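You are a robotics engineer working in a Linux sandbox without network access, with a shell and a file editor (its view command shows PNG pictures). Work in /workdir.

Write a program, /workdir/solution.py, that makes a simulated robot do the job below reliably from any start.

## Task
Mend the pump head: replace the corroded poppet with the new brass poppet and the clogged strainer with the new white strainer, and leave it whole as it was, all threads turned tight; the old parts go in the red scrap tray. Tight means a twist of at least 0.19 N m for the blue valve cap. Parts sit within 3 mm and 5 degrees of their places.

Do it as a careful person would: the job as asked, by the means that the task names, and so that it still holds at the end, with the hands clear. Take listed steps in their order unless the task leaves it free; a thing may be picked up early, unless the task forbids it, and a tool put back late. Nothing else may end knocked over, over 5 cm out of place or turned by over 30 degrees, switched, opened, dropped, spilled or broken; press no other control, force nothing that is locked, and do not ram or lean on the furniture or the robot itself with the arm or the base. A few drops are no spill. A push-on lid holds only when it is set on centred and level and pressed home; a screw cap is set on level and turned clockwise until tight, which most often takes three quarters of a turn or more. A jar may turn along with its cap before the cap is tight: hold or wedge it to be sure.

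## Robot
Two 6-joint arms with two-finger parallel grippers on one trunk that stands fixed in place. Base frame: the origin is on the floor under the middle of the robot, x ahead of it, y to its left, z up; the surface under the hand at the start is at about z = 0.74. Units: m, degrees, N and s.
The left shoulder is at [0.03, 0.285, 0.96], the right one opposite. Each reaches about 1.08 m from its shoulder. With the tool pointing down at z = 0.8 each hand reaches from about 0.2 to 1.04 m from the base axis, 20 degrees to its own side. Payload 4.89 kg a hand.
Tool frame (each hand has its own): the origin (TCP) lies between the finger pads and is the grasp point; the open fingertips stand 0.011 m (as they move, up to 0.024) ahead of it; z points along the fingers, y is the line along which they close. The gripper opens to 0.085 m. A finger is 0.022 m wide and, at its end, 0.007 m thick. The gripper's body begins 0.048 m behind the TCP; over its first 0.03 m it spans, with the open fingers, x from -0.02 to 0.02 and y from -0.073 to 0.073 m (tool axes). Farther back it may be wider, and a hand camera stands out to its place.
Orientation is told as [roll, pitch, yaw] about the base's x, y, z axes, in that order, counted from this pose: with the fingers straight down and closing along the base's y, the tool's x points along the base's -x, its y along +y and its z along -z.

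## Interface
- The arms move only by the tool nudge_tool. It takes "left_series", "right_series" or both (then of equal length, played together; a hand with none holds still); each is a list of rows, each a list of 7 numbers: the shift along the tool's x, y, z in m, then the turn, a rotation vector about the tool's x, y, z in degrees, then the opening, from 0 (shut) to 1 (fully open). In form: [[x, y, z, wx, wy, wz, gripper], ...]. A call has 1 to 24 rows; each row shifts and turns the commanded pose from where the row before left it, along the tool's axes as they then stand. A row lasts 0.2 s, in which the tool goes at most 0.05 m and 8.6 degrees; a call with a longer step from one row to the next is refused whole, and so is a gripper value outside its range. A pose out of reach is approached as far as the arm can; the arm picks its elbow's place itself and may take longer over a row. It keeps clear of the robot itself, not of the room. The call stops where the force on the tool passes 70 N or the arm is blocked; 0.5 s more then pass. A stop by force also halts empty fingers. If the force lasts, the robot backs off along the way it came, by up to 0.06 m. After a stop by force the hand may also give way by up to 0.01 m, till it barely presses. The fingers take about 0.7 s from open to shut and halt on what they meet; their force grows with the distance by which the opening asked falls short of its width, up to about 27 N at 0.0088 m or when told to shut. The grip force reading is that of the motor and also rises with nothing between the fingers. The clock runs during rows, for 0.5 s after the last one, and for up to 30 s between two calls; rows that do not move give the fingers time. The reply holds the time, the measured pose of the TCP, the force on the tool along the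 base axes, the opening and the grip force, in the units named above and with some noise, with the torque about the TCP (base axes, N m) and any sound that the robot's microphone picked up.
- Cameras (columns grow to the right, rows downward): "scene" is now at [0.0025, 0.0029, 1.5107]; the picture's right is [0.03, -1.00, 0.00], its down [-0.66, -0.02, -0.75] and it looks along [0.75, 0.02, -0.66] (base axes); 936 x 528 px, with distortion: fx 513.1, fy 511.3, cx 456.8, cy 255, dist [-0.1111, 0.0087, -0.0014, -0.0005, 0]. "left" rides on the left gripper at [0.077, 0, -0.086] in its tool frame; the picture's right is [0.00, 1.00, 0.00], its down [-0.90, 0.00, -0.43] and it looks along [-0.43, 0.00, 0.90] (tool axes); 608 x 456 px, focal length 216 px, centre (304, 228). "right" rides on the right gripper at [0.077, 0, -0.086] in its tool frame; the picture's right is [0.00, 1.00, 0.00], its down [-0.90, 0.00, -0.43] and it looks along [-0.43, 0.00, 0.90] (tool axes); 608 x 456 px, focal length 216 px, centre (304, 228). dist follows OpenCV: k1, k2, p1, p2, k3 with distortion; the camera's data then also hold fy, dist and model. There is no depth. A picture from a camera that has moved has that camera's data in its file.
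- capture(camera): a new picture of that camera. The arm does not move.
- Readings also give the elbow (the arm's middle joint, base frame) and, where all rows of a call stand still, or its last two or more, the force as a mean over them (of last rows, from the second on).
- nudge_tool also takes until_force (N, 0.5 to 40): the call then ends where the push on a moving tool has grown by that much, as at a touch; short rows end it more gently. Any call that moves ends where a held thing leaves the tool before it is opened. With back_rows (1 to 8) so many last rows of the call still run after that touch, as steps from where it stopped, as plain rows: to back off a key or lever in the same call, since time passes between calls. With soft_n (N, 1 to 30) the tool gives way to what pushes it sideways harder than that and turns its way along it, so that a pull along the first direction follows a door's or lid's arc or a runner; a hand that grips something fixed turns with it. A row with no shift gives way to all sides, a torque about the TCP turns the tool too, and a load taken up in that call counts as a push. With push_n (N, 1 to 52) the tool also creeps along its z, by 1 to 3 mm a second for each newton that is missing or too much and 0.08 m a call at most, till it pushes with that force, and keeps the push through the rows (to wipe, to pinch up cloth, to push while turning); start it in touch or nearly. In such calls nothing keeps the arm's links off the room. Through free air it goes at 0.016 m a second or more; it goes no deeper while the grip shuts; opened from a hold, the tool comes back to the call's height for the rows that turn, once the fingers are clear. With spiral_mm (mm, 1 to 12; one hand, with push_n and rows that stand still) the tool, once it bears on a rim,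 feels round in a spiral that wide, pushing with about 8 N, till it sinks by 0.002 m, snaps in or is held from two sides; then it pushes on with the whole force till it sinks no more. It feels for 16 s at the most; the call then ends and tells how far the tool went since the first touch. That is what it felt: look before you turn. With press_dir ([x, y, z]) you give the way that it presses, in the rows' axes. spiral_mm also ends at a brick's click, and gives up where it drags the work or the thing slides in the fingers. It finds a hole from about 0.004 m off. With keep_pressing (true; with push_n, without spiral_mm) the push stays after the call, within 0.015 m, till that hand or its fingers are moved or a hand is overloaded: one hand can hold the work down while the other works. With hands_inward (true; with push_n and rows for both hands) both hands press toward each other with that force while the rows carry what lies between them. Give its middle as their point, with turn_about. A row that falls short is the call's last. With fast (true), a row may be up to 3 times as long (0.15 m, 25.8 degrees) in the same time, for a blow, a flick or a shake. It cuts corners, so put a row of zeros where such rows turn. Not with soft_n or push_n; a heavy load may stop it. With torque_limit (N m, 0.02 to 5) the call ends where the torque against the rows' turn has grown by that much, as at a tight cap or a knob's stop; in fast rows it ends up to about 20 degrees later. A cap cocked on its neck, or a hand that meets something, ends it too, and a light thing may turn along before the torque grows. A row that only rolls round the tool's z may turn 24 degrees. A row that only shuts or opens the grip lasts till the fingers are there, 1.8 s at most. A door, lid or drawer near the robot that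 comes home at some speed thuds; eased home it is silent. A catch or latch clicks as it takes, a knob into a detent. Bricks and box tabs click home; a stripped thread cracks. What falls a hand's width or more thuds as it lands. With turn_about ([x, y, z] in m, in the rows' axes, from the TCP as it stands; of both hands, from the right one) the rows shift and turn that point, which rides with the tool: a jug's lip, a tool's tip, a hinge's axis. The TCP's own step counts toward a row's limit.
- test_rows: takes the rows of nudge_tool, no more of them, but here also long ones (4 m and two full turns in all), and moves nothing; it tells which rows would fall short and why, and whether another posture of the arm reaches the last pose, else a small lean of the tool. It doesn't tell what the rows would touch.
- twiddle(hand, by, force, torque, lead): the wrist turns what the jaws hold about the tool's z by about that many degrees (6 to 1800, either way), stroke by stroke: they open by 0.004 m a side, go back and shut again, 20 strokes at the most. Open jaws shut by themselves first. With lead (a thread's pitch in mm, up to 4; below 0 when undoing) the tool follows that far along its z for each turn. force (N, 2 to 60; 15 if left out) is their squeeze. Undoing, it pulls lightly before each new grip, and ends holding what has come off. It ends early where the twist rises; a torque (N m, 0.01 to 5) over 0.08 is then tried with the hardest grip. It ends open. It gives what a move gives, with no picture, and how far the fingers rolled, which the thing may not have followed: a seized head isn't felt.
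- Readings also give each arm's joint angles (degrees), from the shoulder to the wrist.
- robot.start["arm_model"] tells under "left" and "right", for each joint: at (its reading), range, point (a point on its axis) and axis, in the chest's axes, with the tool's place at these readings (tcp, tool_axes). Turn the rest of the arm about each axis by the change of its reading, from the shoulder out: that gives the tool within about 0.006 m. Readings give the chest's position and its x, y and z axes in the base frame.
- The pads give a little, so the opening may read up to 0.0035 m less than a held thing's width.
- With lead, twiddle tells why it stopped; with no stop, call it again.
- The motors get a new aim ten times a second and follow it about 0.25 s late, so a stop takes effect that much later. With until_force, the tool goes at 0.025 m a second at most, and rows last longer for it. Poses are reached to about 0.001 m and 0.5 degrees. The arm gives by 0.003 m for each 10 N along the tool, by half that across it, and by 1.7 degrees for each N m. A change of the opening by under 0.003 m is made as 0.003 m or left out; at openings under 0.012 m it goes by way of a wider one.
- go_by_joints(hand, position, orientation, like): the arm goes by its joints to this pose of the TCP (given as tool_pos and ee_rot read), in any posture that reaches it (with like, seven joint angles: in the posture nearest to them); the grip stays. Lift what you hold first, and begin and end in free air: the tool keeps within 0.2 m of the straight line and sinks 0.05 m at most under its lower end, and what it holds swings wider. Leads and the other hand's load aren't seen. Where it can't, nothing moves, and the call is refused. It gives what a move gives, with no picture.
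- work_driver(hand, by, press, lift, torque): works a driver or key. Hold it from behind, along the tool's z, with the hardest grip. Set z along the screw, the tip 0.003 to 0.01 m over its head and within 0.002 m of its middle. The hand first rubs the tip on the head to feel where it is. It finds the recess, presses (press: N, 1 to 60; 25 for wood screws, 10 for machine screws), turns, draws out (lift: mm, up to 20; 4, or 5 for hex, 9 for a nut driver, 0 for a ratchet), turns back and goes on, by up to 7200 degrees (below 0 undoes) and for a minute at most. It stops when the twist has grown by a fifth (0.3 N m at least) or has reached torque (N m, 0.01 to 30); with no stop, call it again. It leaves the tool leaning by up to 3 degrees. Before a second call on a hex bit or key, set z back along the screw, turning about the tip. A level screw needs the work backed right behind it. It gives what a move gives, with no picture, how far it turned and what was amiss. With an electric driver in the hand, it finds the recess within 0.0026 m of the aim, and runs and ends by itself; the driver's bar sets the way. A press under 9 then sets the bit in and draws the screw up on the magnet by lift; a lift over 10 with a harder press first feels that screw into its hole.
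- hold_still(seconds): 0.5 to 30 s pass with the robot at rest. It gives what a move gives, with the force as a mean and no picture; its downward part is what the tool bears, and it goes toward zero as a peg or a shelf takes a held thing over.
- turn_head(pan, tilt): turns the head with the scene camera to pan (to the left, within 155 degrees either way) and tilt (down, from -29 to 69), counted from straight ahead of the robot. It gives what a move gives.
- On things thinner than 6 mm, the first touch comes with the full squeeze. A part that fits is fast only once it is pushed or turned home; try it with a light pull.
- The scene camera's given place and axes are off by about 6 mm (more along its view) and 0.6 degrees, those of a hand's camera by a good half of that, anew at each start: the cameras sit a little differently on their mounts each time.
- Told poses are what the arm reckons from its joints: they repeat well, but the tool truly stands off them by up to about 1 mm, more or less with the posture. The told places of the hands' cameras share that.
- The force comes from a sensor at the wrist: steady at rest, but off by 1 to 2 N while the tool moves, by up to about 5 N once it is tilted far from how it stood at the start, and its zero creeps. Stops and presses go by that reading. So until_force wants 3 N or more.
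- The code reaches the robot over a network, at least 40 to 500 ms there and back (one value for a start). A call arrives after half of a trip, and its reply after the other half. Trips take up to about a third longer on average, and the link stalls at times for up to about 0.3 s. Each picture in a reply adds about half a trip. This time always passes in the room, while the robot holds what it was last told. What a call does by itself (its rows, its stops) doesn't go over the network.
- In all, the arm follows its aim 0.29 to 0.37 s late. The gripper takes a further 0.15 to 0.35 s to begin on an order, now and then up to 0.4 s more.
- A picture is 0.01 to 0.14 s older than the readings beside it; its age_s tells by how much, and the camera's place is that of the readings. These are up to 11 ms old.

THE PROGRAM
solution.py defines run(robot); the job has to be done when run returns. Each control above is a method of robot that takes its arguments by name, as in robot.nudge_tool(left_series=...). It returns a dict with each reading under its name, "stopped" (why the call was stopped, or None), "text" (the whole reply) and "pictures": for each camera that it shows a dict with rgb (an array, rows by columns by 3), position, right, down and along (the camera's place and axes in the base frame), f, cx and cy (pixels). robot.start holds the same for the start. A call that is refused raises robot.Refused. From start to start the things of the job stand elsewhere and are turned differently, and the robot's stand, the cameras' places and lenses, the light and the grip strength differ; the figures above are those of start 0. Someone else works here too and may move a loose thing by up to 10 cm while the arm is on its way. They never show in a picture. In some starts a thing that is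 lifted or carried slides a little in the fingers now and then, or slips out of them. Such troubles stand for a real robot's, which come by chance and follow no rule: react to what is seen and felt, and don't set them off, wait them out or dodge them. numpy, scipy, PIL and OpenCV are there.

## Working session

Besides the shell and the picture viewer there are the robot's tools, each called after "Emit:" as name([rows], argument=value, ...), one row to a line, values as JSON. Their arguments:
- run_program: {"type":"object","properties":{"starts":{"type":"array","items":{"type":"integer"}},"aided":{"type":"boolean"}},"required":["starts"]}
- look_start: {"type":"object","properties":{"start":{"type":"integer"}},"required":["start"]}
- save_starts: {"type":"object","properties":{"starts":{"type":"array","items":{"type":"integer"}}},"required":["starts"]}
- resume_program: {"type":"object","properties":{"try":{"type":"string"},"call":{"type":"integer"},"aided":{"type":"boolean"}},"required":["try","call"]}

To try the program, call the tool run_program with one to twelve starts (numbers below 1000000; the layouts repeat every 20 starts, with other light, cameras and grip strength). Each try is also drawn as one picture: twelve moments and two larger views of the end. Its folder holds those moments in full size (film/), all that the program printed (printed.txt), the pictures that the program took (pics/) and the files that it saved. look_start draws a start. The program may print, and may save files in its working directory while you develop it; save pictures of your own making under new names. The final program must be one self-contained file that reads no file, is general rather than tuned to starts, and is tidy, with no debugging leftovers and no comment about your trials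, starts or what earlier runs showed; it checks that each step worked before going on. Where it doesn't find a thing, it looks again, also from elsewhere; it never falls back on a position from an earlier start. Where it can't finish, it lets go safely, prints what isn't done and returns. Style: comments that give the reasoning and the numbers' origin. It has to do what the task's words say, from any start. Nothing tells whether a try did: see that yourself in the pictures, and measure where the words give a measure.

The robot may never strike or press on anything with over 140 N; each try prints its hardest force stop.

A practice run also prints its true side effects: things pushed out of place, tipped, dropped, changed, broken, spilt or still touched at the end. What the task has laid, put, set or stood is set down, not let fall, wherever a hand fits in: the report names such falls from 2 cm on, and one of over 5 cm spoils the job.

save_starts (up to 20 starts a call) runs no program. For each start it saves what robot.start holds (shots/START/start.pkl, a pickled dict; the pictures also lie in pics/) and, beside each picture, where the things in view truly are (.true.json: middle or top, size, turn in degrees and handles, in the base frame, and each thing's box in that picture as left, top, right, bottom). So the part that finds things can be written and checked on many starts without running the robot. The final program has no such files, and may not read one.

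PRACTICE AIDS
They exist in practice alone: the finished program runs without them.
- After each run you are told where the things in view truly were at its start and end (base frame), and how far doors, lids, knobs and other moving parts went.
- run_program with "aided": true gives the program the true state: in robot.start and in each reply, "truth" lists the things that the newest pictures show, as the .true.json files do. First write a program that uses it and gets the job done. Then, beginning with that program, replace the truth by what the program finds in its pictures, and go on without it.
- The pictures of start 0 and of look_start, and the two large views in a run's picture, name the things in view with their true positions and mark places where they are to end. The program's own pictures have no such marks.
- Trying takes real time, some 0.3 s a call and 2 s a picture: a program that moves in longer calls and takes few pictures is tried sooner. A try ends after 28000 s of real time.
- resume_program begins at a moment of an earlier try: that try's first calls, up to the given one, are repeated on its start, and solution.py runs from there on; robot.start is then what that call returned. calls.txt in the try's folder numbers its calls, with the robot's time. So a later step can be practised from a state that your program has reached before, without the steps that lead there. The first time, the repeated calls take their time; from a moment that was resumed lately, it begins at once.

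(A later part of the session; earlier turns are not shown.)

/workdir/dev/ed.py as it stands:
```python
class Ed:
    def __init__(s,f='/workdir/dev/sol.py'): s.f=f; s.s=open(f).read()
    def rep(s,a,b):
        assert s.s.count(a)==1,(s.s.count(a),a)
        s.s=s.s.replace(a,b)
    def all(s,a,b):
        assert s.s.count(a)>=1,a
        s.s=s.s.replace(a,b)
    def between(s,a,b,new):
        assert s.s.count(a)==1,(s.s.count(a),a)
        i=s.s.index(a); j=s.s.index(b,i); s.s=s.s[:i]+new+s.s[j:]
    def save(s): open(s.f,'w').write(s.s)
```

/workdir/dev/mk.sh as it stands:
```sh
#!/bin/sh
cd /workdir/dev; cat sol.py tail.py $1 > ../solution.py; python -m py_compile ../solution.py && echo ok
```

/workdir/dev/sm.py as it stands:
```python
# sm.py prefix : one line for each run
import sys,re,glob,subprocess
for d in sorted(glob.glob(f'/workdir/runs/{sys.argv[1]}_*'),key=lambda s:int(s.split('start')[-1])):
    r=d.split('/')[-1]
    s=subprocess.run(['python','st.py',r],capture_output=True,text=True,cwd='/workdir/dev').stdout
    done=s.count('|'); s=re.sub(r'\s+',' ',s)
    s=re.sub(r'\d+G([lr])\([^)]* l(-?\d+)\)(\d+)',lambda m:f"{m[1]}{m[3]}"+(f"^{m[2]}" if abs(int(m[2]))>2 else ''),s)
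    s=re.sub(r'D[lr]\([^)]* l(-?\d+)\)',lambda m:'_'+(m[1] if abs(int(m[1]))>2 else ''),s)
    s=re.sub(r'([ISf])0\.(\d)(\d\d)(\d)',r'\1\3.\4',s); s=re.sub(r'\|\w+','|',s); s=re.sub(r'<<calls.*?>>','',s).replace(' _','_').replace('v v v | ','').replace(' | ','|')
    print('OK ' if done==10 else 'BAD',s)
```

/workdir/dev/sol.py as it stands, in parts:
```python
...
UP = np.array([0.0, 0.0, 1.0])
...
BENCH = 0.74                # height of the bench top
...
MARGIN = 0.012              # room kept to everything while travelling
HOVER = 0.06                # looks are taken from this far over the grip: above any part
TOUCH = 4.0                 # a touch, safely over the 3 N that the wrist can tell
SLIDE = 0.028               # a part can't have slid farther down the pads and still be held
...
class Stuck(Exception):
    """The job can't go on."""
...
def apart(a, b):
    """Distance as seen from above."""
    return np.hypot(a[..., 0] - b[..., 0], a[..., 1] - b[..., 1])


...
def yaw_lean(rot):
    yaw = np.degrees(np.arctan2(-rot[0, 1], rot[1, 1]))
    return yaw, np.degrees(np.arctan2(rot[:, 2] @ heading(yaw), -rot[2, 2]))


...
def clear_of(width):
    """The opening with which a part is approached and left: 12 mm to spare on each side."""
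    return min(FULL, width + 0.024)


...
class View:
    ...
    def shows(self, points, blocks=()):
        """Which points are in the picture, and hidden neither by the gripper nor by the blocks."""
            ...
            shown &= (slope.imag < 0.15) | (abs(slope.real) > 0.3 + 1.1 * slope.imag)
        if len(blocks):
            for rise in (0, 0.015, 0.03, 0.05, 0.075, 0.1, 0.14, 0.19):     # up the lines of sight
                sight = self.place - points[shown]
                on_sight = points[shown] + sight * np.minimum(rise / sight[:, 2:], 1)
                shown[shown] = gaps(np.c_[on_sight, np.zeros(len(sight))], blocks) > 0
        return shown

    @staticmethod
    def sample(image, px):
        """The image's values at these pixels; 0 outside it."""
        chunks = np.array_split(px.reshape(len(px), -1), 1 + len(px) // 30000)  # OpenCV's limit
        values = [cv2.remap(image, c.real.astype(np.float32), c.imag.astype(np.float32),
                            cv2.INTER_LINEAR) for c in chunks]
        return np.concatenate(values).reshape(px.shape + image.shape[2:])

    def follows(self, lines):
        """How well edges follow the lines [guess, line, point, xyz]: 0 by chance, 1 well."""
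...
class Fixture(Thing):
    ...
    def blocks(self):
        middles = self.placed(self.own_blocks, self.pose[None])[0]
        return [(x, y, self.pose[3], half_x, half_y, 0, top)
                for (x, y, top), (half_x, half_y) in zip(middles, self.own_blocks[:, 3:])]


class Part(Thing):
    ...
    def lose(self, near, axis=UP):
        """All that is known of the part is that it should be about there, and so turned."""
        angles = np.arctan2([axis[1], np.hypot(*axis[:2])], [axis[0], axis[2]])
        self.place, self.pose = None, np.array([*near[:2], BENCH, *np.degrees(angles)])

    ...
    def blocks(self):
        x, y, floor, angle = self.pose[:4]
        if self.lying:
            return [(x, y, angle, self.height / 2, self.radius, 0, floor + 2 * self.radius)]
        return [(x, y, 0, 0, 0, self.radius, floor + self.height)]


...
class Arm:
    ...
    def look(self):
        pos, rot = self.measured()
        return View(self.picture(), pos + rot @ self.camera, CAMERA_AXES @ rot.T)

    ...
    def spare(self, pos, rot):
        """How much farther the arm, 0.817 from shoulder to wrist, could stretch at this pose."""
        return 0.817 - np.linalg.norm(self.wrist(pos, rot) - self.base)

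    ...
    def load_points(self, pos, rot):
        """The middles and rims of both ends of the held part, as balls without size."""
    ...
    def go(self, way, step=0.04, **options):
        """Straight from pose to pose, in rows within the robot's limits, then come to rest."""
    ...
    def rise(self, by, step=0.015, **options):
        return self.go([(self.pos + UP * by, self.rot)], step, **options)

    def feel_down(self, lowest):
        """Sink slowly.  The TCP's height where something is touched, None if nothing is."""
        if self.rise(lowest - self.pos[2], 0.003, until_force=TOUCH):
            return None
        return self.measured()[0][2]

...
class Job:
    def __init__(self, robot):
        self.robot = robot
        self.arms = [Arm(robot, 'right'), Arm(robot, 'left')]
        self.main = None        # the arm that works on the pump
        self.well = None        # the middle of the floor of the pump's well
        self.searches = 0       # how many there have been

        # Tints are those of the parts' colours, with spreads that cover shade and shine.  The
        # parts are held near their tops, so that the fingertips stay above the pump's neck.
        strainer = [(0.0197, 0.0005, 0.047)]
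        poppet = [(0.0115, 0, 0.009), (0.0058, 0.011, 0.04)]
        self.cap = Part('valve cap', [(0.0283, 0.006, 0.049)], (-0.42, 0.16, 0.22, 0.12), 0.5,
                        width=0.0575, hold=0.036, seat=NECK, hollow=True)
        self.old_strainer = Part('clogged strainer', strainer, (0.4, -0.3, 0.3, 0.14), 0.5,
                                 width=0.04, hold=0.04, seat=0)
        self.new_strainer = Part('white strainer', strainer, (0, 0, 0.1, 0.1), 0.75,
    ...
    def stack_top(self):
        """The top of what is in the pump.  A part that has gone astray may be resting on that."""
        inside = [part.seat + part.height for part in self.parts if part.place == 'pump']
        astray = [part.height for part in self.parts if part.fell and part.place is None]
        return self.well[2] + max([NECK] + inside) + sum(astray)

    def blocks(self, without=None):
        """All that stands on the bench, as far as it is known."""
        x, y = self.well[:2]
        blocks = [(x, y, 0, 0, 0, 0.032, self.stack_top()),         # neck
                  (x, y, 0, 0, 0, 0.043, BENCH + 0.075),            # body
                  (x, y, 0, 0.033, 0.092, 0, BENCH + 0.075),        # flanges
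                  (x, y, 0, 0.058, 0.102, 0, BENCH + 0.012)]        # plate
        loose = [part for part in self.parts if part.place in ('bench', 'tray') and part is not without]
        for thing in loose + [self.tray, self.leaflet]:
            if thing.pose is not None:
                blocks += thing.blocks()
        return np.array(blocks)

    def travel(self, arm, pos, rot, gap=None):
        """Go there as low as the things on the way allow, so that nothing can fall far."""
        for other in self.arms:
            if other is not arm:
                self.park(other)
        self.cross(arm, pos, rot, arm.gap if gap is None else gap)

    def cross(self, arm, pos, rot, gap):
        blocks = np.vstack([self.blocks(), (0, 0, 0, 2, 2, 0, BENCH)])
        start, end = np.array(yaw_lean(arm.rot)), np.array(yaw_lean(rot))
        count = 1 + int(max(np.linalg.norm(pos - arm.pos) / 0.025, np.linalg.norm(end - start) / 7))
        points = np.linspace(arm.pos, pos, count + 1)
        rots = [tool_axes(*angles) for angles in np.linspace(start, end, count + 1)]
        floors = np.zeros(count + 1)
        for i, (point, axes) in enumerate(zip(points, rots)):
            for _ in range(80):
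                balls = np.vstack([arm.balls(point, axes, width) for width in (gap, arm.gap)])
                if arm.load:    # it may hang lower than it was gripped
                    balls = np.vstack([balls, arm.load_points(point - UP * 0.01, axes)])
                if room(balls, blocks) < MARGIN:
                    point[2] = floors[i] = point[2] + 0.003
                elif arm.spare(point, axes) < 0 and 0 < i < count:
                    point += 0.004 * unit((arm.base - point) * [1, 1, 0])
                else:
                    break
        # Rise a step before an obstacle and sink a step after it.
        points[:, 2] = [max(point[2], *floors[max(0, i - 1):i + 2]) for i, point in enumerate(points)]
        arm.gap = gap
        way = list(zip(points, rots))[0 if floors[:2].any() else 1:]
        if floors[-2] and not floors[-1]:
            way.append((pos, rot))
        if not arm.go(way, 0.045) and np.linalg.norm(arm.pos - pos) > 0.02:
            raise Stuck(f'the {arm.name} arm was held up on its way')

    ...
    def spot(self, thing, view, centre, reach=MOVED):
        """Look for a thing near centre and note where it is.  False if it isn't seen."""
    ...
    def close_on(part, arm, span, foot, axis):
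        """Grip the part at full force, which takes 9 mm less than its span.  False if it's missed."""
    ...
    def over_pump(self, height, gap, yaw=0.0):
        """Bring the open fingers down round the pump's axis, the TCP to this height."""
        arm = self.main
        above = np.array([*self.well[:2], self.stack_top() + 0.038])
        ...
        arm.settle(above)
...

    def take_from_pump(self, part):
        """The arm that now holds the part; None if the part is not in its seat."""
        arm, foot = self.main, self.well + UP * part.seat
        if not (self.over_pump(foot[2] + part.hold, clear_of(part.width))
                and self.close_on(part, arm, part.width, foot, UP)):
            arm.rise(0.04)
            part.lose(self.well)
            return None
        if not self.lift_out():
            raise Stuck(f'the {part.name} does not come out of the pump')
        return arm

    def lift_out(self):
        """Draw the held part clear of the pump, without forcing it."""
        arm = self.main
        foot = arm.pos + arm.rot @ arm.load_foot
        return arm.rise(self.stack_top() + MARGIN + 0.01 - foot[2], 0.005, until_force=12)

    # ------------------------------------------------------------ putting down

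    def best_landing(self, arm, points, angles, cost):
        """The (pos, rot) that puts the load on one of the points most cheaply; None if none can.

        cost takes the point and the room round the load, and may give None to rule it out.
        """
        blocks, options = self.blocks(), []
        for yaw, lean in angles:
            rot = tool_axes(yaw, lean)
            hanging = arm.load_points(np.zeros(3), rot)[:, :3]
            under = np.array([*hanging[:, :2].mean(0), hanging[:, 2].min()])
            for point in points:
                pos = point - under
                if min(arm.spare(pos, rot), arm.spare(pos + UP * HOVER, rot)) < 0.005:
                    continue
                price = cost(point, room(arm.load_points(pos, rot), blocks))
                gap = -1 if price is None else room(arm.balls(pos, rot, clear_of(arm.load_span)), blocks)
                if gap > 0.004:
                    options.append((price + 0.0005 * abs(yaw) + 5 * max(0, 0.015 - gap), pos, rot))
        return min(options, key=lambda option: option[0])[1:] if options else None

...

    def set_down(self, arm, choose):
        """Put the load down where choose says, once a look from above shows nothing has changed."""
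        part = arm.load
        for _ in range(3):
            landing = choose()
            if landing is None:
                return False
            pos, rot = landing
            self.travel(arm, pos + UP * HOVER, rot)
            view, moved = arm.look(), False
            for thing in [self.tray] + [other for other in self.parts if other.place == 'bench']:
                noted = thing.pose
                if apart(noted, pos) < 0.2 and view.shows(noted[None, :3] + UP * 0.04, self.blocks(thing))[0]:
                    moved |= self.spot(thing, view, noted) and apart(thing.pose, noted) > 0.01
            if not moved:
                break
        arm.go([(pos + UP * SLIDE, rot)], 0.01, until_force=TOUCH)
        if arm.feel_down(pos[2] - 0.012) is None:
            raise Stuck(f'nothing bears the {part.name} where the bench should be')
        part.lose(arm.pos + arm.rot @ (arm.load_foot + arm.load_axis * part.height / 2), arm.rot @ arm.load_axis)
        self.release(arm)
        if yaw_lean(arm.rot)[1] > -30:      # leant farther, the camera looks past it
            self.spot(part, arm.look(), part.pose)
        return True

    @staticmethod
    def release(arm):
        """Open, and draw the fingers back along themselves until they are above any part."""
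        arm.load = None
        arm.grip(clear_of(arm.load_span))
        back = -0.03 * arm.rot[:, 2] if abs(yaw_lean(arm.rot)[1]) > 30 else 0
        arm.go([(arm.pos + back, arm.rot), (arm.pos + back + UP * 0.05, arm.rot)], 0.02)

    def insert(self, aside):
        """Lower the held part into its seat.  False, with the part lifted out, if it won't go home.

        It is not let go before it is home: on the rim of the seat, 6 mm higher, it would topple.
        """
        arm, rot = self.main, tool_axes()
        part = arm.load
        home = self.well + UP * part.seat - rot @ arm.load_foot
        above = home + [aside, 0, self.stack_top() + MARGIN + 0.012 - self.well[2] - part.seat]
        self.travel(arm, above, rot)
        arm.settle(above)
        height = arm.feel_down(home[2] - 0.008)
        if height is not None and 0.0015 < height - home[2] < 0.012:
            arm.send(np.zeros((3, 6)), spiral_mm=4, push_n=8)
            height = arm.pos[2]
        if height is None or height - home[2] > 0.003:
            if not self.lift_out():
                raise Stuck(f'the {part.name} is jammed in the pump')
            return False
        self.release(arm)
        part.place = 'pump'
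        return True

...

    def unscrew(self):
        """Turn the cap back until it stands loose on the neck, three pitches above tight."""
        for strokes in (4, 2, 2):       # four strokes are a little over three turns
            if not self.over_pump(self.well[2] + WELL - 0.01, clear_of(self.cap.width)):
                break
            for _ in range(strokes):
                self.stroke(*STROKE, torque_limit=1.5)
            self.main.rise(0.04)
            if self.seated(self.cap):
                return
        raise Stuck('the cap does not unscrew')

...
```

```bash
cd /workdir/dev; cat > /tmp/e.py <<'E'
import sys; sys.path.insert(0,'/workdir/dev')
from ed import Ed
e=Ed()
e.between("    def take_from_pump(self, part):","    # ------------------------------------------------------------ putting down",'''    def take_from_pump(self, part):
        """The arm that now holds the part; None if the part is not in its seat, or not yet free."""
        arm, foot = self.main, self.well + UP * part.seat
        if not (self.over_pump(foot[2] + part.hold, clear_of(part.width))
                and self.close_on(part, arm, part.width, foot, UP)):
            arm.rise(0.04)
            part.lose(self.well)
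            return None
        if self.lift_out():
            return arm
        self.release(arm)
        part.place = 'pump'
        if part is not self.cap:
            raise Stuck(f'the {part.name} does not come out of the pump')
        self.unscrew(1)
        return None

    def lift_out(self):
        """Draw the held part clear of the pump with a light pull.  False if it is fast."""
        arm = self.main
        foot = arm.pos + arm.rot @ arm.load_foot
        return arm.rise(self.stack_top() + SLIDE - foot[2], 0.005, until_force=2 * TOUCH)

''')
e.rep("""                if arm.load:    # it may hang lower than it was gripped
                    balls = np.vstack([balls, arm.load_points(point - UP * 0.01, axes)])
""","""                if arm.load:    # it may hang lower than it was gripped
                    balls = np.vstack([balls, arm.load_points(point - UP * (SLIDE - MARGIN), axes)])
""")
e.rep("""                if min(arm.spare(pos, rot), arm.spare(pos + UP * HOVER, rot)) < 0.005:
                    continue
                price""","""                if min(arm.spare(pos + shift, rot) for shift in (0, UP * HOVER, -0.03 * rot[:, 2])) < 0.005:
                    continue
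                price""")
e.between("    def set_down(self, arm, choose):","    @staticmethod\n    def release",'''    def set_down(self, arm, choose):
        """Put the load down where choose says, and look how it stands.  False if there is no place."""
        part = arm.load
        for _ in range(5):
            landing = choose()
            if landing is None:
                return False
            pos, rot = landing
            self.travel(arm, pos + UP * HOVER, rot)
            if self.anything_moved(arm):
                continue
            if arm.go([(pos + UP * SLIDE, rot)], 0.01, until_force=TOUCH):
                break
            self.unseen.append((*pos[:2], 0, 0, 0, 0.05, BENCH + 0.05))
            arm.rise(0.03)
        else:
            raise Stuck(f'something is in the way wherever the {part.name} is to go')
        self.unseen = []
        if arm.feel_down(pos[2] - 0.012) is None:
            raise Stuck(f'nothing bears the {part.name} where the bench should be')
        part.lose(arm.pos + arm.rot @ (arm.load_foot + arm.load_axis * part.height / 2), arm.rot @ arm.load_axis)
        self.release(arm)
        if yaw_lean(arm.rot)[1] > -30:      # leant farther, the camera looks past it
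            self.spot(part, arm.look(), part.pose)
        return True

    def anything_moved(self, arm):
        """Look again at the things near the hand that its camera can see."""
        view, moved = arm.look(), False
        for thing in [self.tray] + [part for part in self.parts if part.place == 'bench']:
            noted = thing.pose
            if apart(noted, arm.pos) < 0.2 and view.shows(noted[None, :3] + UP * 0.04, self.blocks(thing))[0]:
                moved |= self.spot(thing, view, noted) and apart(thing.pose, noted) > 0.01
        return moved

''')
e.rep("""        self.searches = 0       # how many there have been
""","""        self.searches = 0       # how many there have been
        self.unseen = []        # blocks where the load touched something on its way down
""")
e.rep("        return np.array(blocks)\n\n    def travel","        return np.array(blocks + self.unseen)\n\n    def travel")
e.rep("""        above = home + [aside, 0, self.stack_top() + MARGIN + 0.012 - self.well[2] - part.seat]
""","""        above = home + [aside, 0, self.stack_top() + SLIDE + 0.002 - self.well[2] - part.seat]
""")
e.rep("""        if height is None or height - home[2] > 0.003:
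            if not self.lift_out():
                raise Stuck(f'the {part.name} is jammed in the pump')
            return False
""","""        if (height is None or height - home[2] > 0.003) and self.lift_out():
            return False
""")
e.rep("""        It is not let go before it is home: on the rim of the seat, 6 mm higher, it would topple.
""","""        It is not let go before it is home: on the rim of the seat, 6 mm higher, it would topple.
        A cap that has slid in the fingers is home early; that shows, as the thread holds it.
""")
e.rep("""    def unscrew(self):
        \"\"\"Turn the cap back until it stands loose on the neck, three pitches above tight.\"\"\"
        for strokes in (4, 2, 2):       # four strokes are a little over three turns
""","""    def unscrew(self, first=4):
        \"\"\"Turn the cap back until it stands loose on the neck, three pitches above tight.\"\"\"
        for strokes in (first, 2, 2):       # four strokes are a little over three turns
""")
e.save()
E
python /tmp/e.py; ./mk.sh
```

```text
ok
```

Emit:
run_program(starts=[52,53,54,55,56,57,58,59,4,11,21,25], aided=true)

```text
start 52: the program ran to its end; ended at 339 s after 137 calls; force stops 0; side effects: none; picture: runs/020_start52/film.png
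truly, at the start (base frame, m): brass poppet middle [0.686, 0.04, 0.76], turned 128.0 degrees; white strainer middle [0.952, 0.145, 0.763], turned 143.0 degrees; blue valve cap middle [0.84, -0.1, 0.881], turned -90.0 degrees; red scrap tray top [0.87, -0.37, 0.744], turned -90.0 degrees; red scrap tray middle [0.87, -0.37, 0.757], turned -90.0 degrees
truly, at the end (base frame, m): brass poppet middle [0.84, -0.1, 0.872], turned 98.0 degrees; valve spring middle [0.822, 0.012, 0.756], turned -90.0 degrees; white strainer middle [0.952, 0.145, 0.763], turned 143.0 degrees; blue valve cap middle [0.69, -0.101, 0.764], turned -11.0 degrees; corroded poppet middle [0.871, -0.326, 0.764], turned 0.0 degrees; clogged strainer middle [0.869, -0.385, 0.767], turned -89.0 degrees; red scrap tray top [0.87, -0.37, 0.744], turned -90.0 degrees
The spring slipped out of the fingers.
Stopped: no hand can get at the spring.  Not done: refit the spring; fit the white strainer; screw the cap tight; see that the old parts are in the tray.
calls 137 cpu 21

start 53: the program ran to its end; ended at 632 s after 264 calls; force stops 0; side effects: none; picture: runs/020_start53/film.png
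truly, at the start (base frame, m): brass poppet middle [0.671, 0.031, 0.76], turned 11.0 degrees; white strainer middle [0.748, 0.218, 0.763], turned -143.0 degrees; blue valve cap middle [0.84, -0.05, 0.881], turned -90.0 degrees; red scrap tray top [0.87, -0.32, 0.744], turned -90.0 degrees; red scrap tray middle [0.87, -0.32, 0.757], turned -90.0 degrees
truly, at the end (base frame, m): white strainer middle [0.84, -0.05, 0.875], turned -161.0 degrees; blue valve cap middle [0.84, -0.05, 0.881], turned -7.0 degrees; corroded poppet middle [0.869, -0.277, 0.764], turned 180.0 degrees; clogged strainer middle [0.87, -0.336, 0.767], turned -90.0 degrees; red scrap tray top [0.87, -0.32, 0.744], turned -90.0 degrees
calls 264 cpu 26

start 54: the program ran to its end; ended at 1345 s after 597 calls; force stops 0; side effects: none; picture: runs/020_start54/film.png
truly, at the start (base frame, m): brass poppet middle [0.747, -0.032, 0.76], turned -51.0 degrees; white strainer middle [0.923, 0.131, 0.763], turned 147.0 degrees; blue valve cap middle [0.84, 0.0, 0.881], turned -90.0 degrees; red scrap tray top [0.87, -0.27, 0.744], turned -90.0 degrees
truly, at the end (base frame, m): brass poppet middle [0.747, -0.032, 0.76], turned -51.0 degrees; white strainer middle [0.923, 0.131, 0.763], turned 147.0 degrees; blue valve cap middle [0.84, 0.0, 0.887], turned -10.0 degrees; red scrap tray top [0.87, -0.27, 0.744], turned -90.0 degrees
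The valve cap slipped out of the fingers.
Stopped: the valve cap could not be brought to the bench.  Not done: take off the cap; scrap the clogged strainer; take out the spring; scrap the corroded poppet; fit the brass poppet; refit the spring; fit the white strainer; screw the cap tight; see that the old parts are in the tray.
calls 597 cpu 40

start 55: the program ran to its end; ended at 552 s after 269 calls; force stops 0; side effects: none; picture: runs/020_start55/film.png
truly, at the start (base frame, m): brass poppet middle [0.827, 0.28, 0.76], turned -13.0 degrees; white strainer middle [0.694, 0.208, 0.763], turned -100.0 degrees; blue valve cap middle [0.84, 0.0, 0.881], turned -90.0 degrees; red scrap tray top [0.87, -0.27, 0.744], turned -90.0 degrees
truly, at the end (base frame, m): brass poppet middle [0.84, -0.001, 0.872], turned -12.0 degrees; valve spring middle [0.839, -0.001, 0.878], turned -91.0 degrees; white strainer middle [0.839, 0.0, 0.875], turned -101.0 degrees; blue valve cap middle [0.84, 0.0, 0.881], turned -6.0 degrees; corroded poppet middle [0.869, -0.302, 0.764], turned -180.0 degrees; clogged strainer middle [0.868, -0.256, 0.767], turned -82.0 degrees; red scrap tray top [0.87, -0.27, 0.744], turned -90.0 degrees
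calls 269 cpu 26

start 56: the program ran to its end; ended at 598 s after 273 calls; force stops 0; side effects: none; picture: runs/020_start56/film.png
truly, at the start (base frame, m): brass poppet middle [0.827, 0.272, 0.76], turned 169.0 degrees; white strainer middle [0.81, 0.177, 0.763], turned 96.0 degrees; blue valve cap middle [0.84, 0.0, 0.881], turned -90.0 degrees; red scrap tray top [0.87, -0.27, 0.744], turned -90.0 degrees; red scrap tray middle [0.87, -0.27, 0.757], turned -90.0 degrees
truly, at the end (base frame, m): white strainer middle [0.841, 0.0, 0.875], turned 96.0 degrees; blue valve cap middle [0.84, 0.0, 0.881], turned -3.0 degrees; corroded poppet middle [0.869, -0.226, 0.764], turned -180.0 degrees; clogged strainer middle [0.869, -0.285, 0.767], turned -90.0 degrees; red scrap tray top [0.87, -0.27, 0.744], turned -90.0 degrees
calls 273 cpu 25

start 57: the program ran to its end; ended at 545 s after 275 calls; force stops 0; side effects: none; picture: runs/020_start57/film.png
truly, at the start (base frame, m): brass poppet middle [0.735, 0.02, 0.76], turned 34.0 degrees; white strainer middle [0.79, 0.172, 0.763], turned -16.0 degrees; blue valve cap middle [0.84, 0.0, 0.881], turned -90.0 degrees; red scrap tray top [0.87, -0.27, 0.744], turned -90.0 degrees; red scrap tray middle [0.87, -0.27, 0.757], turned -90.0 degrees
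truly, at the end (base frame, m): white strainer middle [0.839, 0.0, 0.875], turned -15.0 degrees; blue valve cap middle [0.84, 0.0, 0.881], turned -10.0 degrees; corroded poppet middle [0.871, -0.316, 0.764], turned -172.0 degrees; clogged strainer middle [0.87, -0.255, 0.767], turned -90.0 degrees; red scrap tray top [0.87, -0.27, 0.744], turned -90.0 degrees
calls 275 cpu 23

start 58: the program ran to its end; ended at 665 s after 271 calls; force stops 0; side effects: none; picture: runs/020_start58/film.png
truly, at the start (base frame, m): brass poppet middle [0.839, 0.178, 0.76], turned 96.0 degrees; white strainer middle [0.917, 0.096, 0.763], turned 146.0 degrees; blue valve cap middle [0.84, -0.05, 0.881], turned -90.0 degrees; red scrap tray top [0.87, -0.32, 0.744], turned -90.0 degrees
truly, at the end (base frame, m): brass poppet middle [0.84, -0.05, 0.872], turned 100.0 degrees; valve spring middle [0.839, -0.05, 0.878], turned -90.0 degrees; white strainer middle [0.84, -0.05, 0.875], turned 130.0 degrees; blue valve cap middle [0.84, -0.05, 0.881], turned -6.0 degrees; corroded poppet middle [0.869, -0.365, 0.764], turned -180.0 degrees; clogged strainer middle [0.869, -0.306, 0.767], turned -90.0 degrees; red scrap tray top [0.87, -0.32, 0.744], turned -90.0 degrees
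calls 271 cpu 26

start 59: the program ran to its end; ended at 554 s after 248 calls; force stops 0; side effects: none; picture: runs/020_start59/film.png
truly, at the start (base frame, m): brass poppet middle [0.718, 0.03, 0.76], turned 124.0 degrees; white strainer middle [0.81, 0.12, 0.763], turned 101.0 degrees; blue valve cap middle [0.84, -0.05, 0.881], turned -90.0 degrees; red scrap tray top [0.87, -0.32, 0.744], turned -90.0 degrees
truly, at the end (base frame, m): white strainer middle [0.84, -0.05, 0.875], turned 116.0 degrees; blue valve cap middle [0.84, -0.05, 0.881], turned -7.0 degrees; corroded poppet middle [0.871, -0.276, 0.764], turned -180.0 degrees; clogged strainer middle [0.871, -0.334, 0.767], turned -90.0 degrees; red scrap tray top [0.87, -0.32, 0.744], turned -90.0 degrees
calls 248 cpu 25

start 4: the program ran to its end; ended at 324 s after 148 calls; force stops 0; side effects: none; picture: runs/020_start4/film.png
truly, at the start (base frame, m): brass poppet middle [0.849, 0.082, 0.76], turned -12.0 degrees; white strainer middle [0.928, 0.082, 0.763], turned -63.0 degrees; blue valve cap middle [0.84, -0.05, 0.881], turned -90.0 degrees; red scrap tray top [0.87, -0.32, 0.744], turned -90.0 degrees; red scrap tray middle [0.87, -0.32, 0.757], turned -90.0 degrees
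truly, at the end (base frame, m): brass poppet middle [0.781, 0.121, 0.749], turned 30.0 degrees; valve spring middle [0.71, -0.15, 0.756], turned -90.0 degrees; white strainer middle [0.928, 0.082, 0.763], turned -63.0 degrees; blue valve cap middle [0.69, -0.049, 0.764], turned -10.0 degrees; corroded poppet middle [0.869, -0.277, 0.764], turned -1.0 degrees; clogged strainer middle [0.87, -0.334, 0.767], turned -84.0 degrees; red scrap tray top [0.87, -0.32, 0.744], turned -90.0 degrees
The brass poppet slipped out of the fingers.
Stopped: the left arm was held up on its way.  Not done: fit the brass poppet; refit the spring; fit the white strainer; screw the cap tight; see that the old parts are in the tray.
calls 148 cpu 25

start 11: the program ran to its end; ended at 645 s after 278 calls; force stops 0; side effects: none; picture: runs/020_start11/film.png
truly, at the start (base frame, m): brass poppet middle [0.81, 0.152, 0.76], turned -95.0 degrees; white strainer middle [0.742, 0.226, 0.763], turned 176.0 degrees; blue valve cap middle [0.84, 0.0, 0.881], turned -90.0 degrees; red scrap tray top [0.87, -0.27, 0.744], turned -90.0 degrees
truly, at the end (base frame, m): white strainer middle [0.841, -0.001, 0.875], turned -169.0 degrees; blue valve cap middle [0.84, 0.0, 0.881], turned -6.0 degrees; corroded poppet middle [0.869, -0.225, 0.764], turned -180.0 degrees; clogged strainer middle [0.868, -0.285, 0.767], turned -90.0 degrees; red scrap tray top [0.87, -0.27, 0.744], turned -90.0 degrees
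calls 278 cpu 26

start 21: the program ran to its end; ended at 641 s after 290 calls; force stops 0; side effects: none; picture: runs/020_start21/film.png
truly, at the start (base frame, m): brass poppet middle [0.873, 0.258, 0.76], turned 50.0 degrees; white strainer middle [0.766, 0.254, 0.763], turned -147.0 degrees; blue valve cap middle [0.84, 0.1, 0.881], turned -90.0 degrees; red scrap tray top [0.87, -0.17, 0.744], turned -90.0 degrees
truly, at the end (base frame, m): blue valve cap middle [0.84, 0.1, 0.881], turned -7.0 degrees; corroded poppet middle [0.869, -0.219, 0.764], turned 0.0 degrees; clogged strainer middle [0.87, -0.158, 0.767], turned -90.0 degrees; red scrap tray top [0.87, -0.17, 0.744], turned -90.0 degrees
calls 290 cpu 29

start 25: the program ran to its end; ended at 704 s after 276 calls; force stops 0; side effects: none; picture: runs/020_start25/film.png
truly, at the start (base frame, m): brass poppet middle [0.858, 0.23, 0.76], turned -49.0 degrees; white strainer middle [0.734, 0.099, 0.763], turned -177.0 degrees; blue valve cap middle [0.84, 0.05, 0.881], turned -90.0 degrees; red scrap tray top [0.87, -0.22, 0.744], turned -90.0 degrees
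truly, at the end (base frame, m): blue valve cap middle [0.84, 0.05, 0.881], turned -6.0 degrees; corroded poppet middle [0.87, -0.175, 0.764], turned -180.0 degrees; clogged strainer middle [0.869, -0.235, 0.767], turned -89.0 degrees; red scrap tray top [0.87, -0.22, 0.744], turned -90.0 degrees
calls 276 cpu 28
```

```bash
cd /workdir/dev; python sm.py 020
```

```text
BAD 020_start4 f29.1 f35.3 r57_|r40_|r18_|r12_|l12 <<The brass poppet slipped>> v l12^-12 !!138l(0.77,0.13,0.829 y163 l-12)as the arm can: row 22 (row 22: joint 6 at its end (1 is at the shoulder); short by 0.00'] !!140l(0.77,0.13,0.827 y163 l-12)as the arm can: row 1 (row 1: joint 6 at its end (1 is at the shoulder); short by 0.007 '] !!142l(0.77,0.12,0.857 y163 l-12)as the arm can: row 1 (row 1: joint 6 at its end (1 is at the shoulder); short by 0.02 m'] <<Stopped: the left arm was held up on its way. Not done: fit the brass poppet; refit the spring;>>  
OK  020_start11 f29.3 f35.4 r57_|r40_|r18_|r12_|l12_ r12 I96.1 S90.8 f16.1|r18 I92.3 f18.1|l40_ r39 I92.5 I92.4 f23.2|r57 I98.5 f35.4 T0.34 f29.3| 
OK  020_start21 f29.3 f35.3 l57_|l40_ r40_|l18_|l12_ r12_|l12 I90.8 f16.2|l18 I92.9 f18.3|l39 I93.5 I91.8 f23.2|l57 I98.7 f35.3 T0.35 f29.4| 
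OK  020_start25 f28.9 f35.0 l57_|l40_ r40_|l19_|l12_ r12_|l12 I96.1 S90.7 f15.6|l18 I92.7 f17.6|l40 I91.7 I91.7 f22.5|l57 I97.6 f34.9 T0.34 f28.9| 
BAD 020_start52 f28.8 f34.8 r57_|r40_|r18 <<The spring slipped>> v|r12_|r12 I92.6 f15.6|<<Stopped: no hand can get at the spring. Not done: refit the spring; fit the white strainer; scr>>  
OK  020_start53 f29.0 f35.0 r57_|r40_|r18_|r12_|r12 I95.4 S91.2 f15.8|r20 I92.8 f17.8|l40_ r40 I93.0 I92.6 f22.9|r57 I03.1 S01.6 f35.2 T0.33 f28.9| 
BAD 020_start54 f28.7 f34.7 r57 <<The valve cap slipped>> !!79r(0.84,-0.00,0.981 y0 l0) as the arm can: row 3 (row 3: joint 3 at its end (1 is at the shoulder); short by 0.011'] v v v v v v v v v v v v !!109r(0.84,-0.00,0.987 y-0 l0) as the arm can: row 1 (row 1: joint 3 at its end (1 is at the shoulder); short by 0.005'] f34.8 r57 f34.5 r57 f34.7 r57 f34.6 r57 f34.7 r57 f34.7 r57 f34.8 r57 f34.6 r57 f34.9 r57 f34.8 r57 f34.8 r57 f34.8 r57 f34.9 r57 f34.7 r57 f34.9 r57 f34.8 r57 f34.7 r57 f34.6 r57 f34.7 r57 f34.6 r57 f34.8 r57 f34.9 r57 f34.6 r57 f34.7 <<Stopped: the valve cap could not be brought to the bench. Not done: take off the cap; scrap the>>  
OK  020_start55 f28.9 f35.2 r57_|r40_|r19_|r12_|l12_ r12 I96.7 S92.4 f15.6|r19 I93.3 f18.0|r39 I91.8 I91.6 f22.9|r57 I09.3 S08.8 f35.1 T0.35 f29.0| 
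OK  020_start56 f29.3 f35.5 r57_|r40_|r18_|r12_|l12_ r12 I96.4 S91.5 f16.1|r18 I93.8 f18.3|l40_ r40 I93.4 I92.5 f23.2|r57 I97.7 f35.3 T0.34 f29.4| 
OK  020_start57 f28.7 f34.6 r57_|r40_|r18_|r12_|r12 I92.0 f15.5|r18 I92.2 f17.4|l40_ r40 I92.5 I92.1 f22.5|r57 I19.0 f34.7 T0.33 f28.5| 
OK  020_start58 f28.9 f34.8 r57_|r40_|r18_|r12_|l12_ r12 I95.0 S91.0 f15.6|r19 I92.8 f17.4|l40^8_8 r40 I92.3 I92.3 f22.5|r57 I97.7 f34.7 T0.34 f28.6| 
OK  020_start59 f29.1 f35.3 r57_|r40_|r19_|r12_|r12 I92.3 f16.0|r18 I92.4 f17.9|l40_ r40 I93.2 I92.7 f22.9|r57 I98.1 f35.4 T0.33 f29.2| 
```

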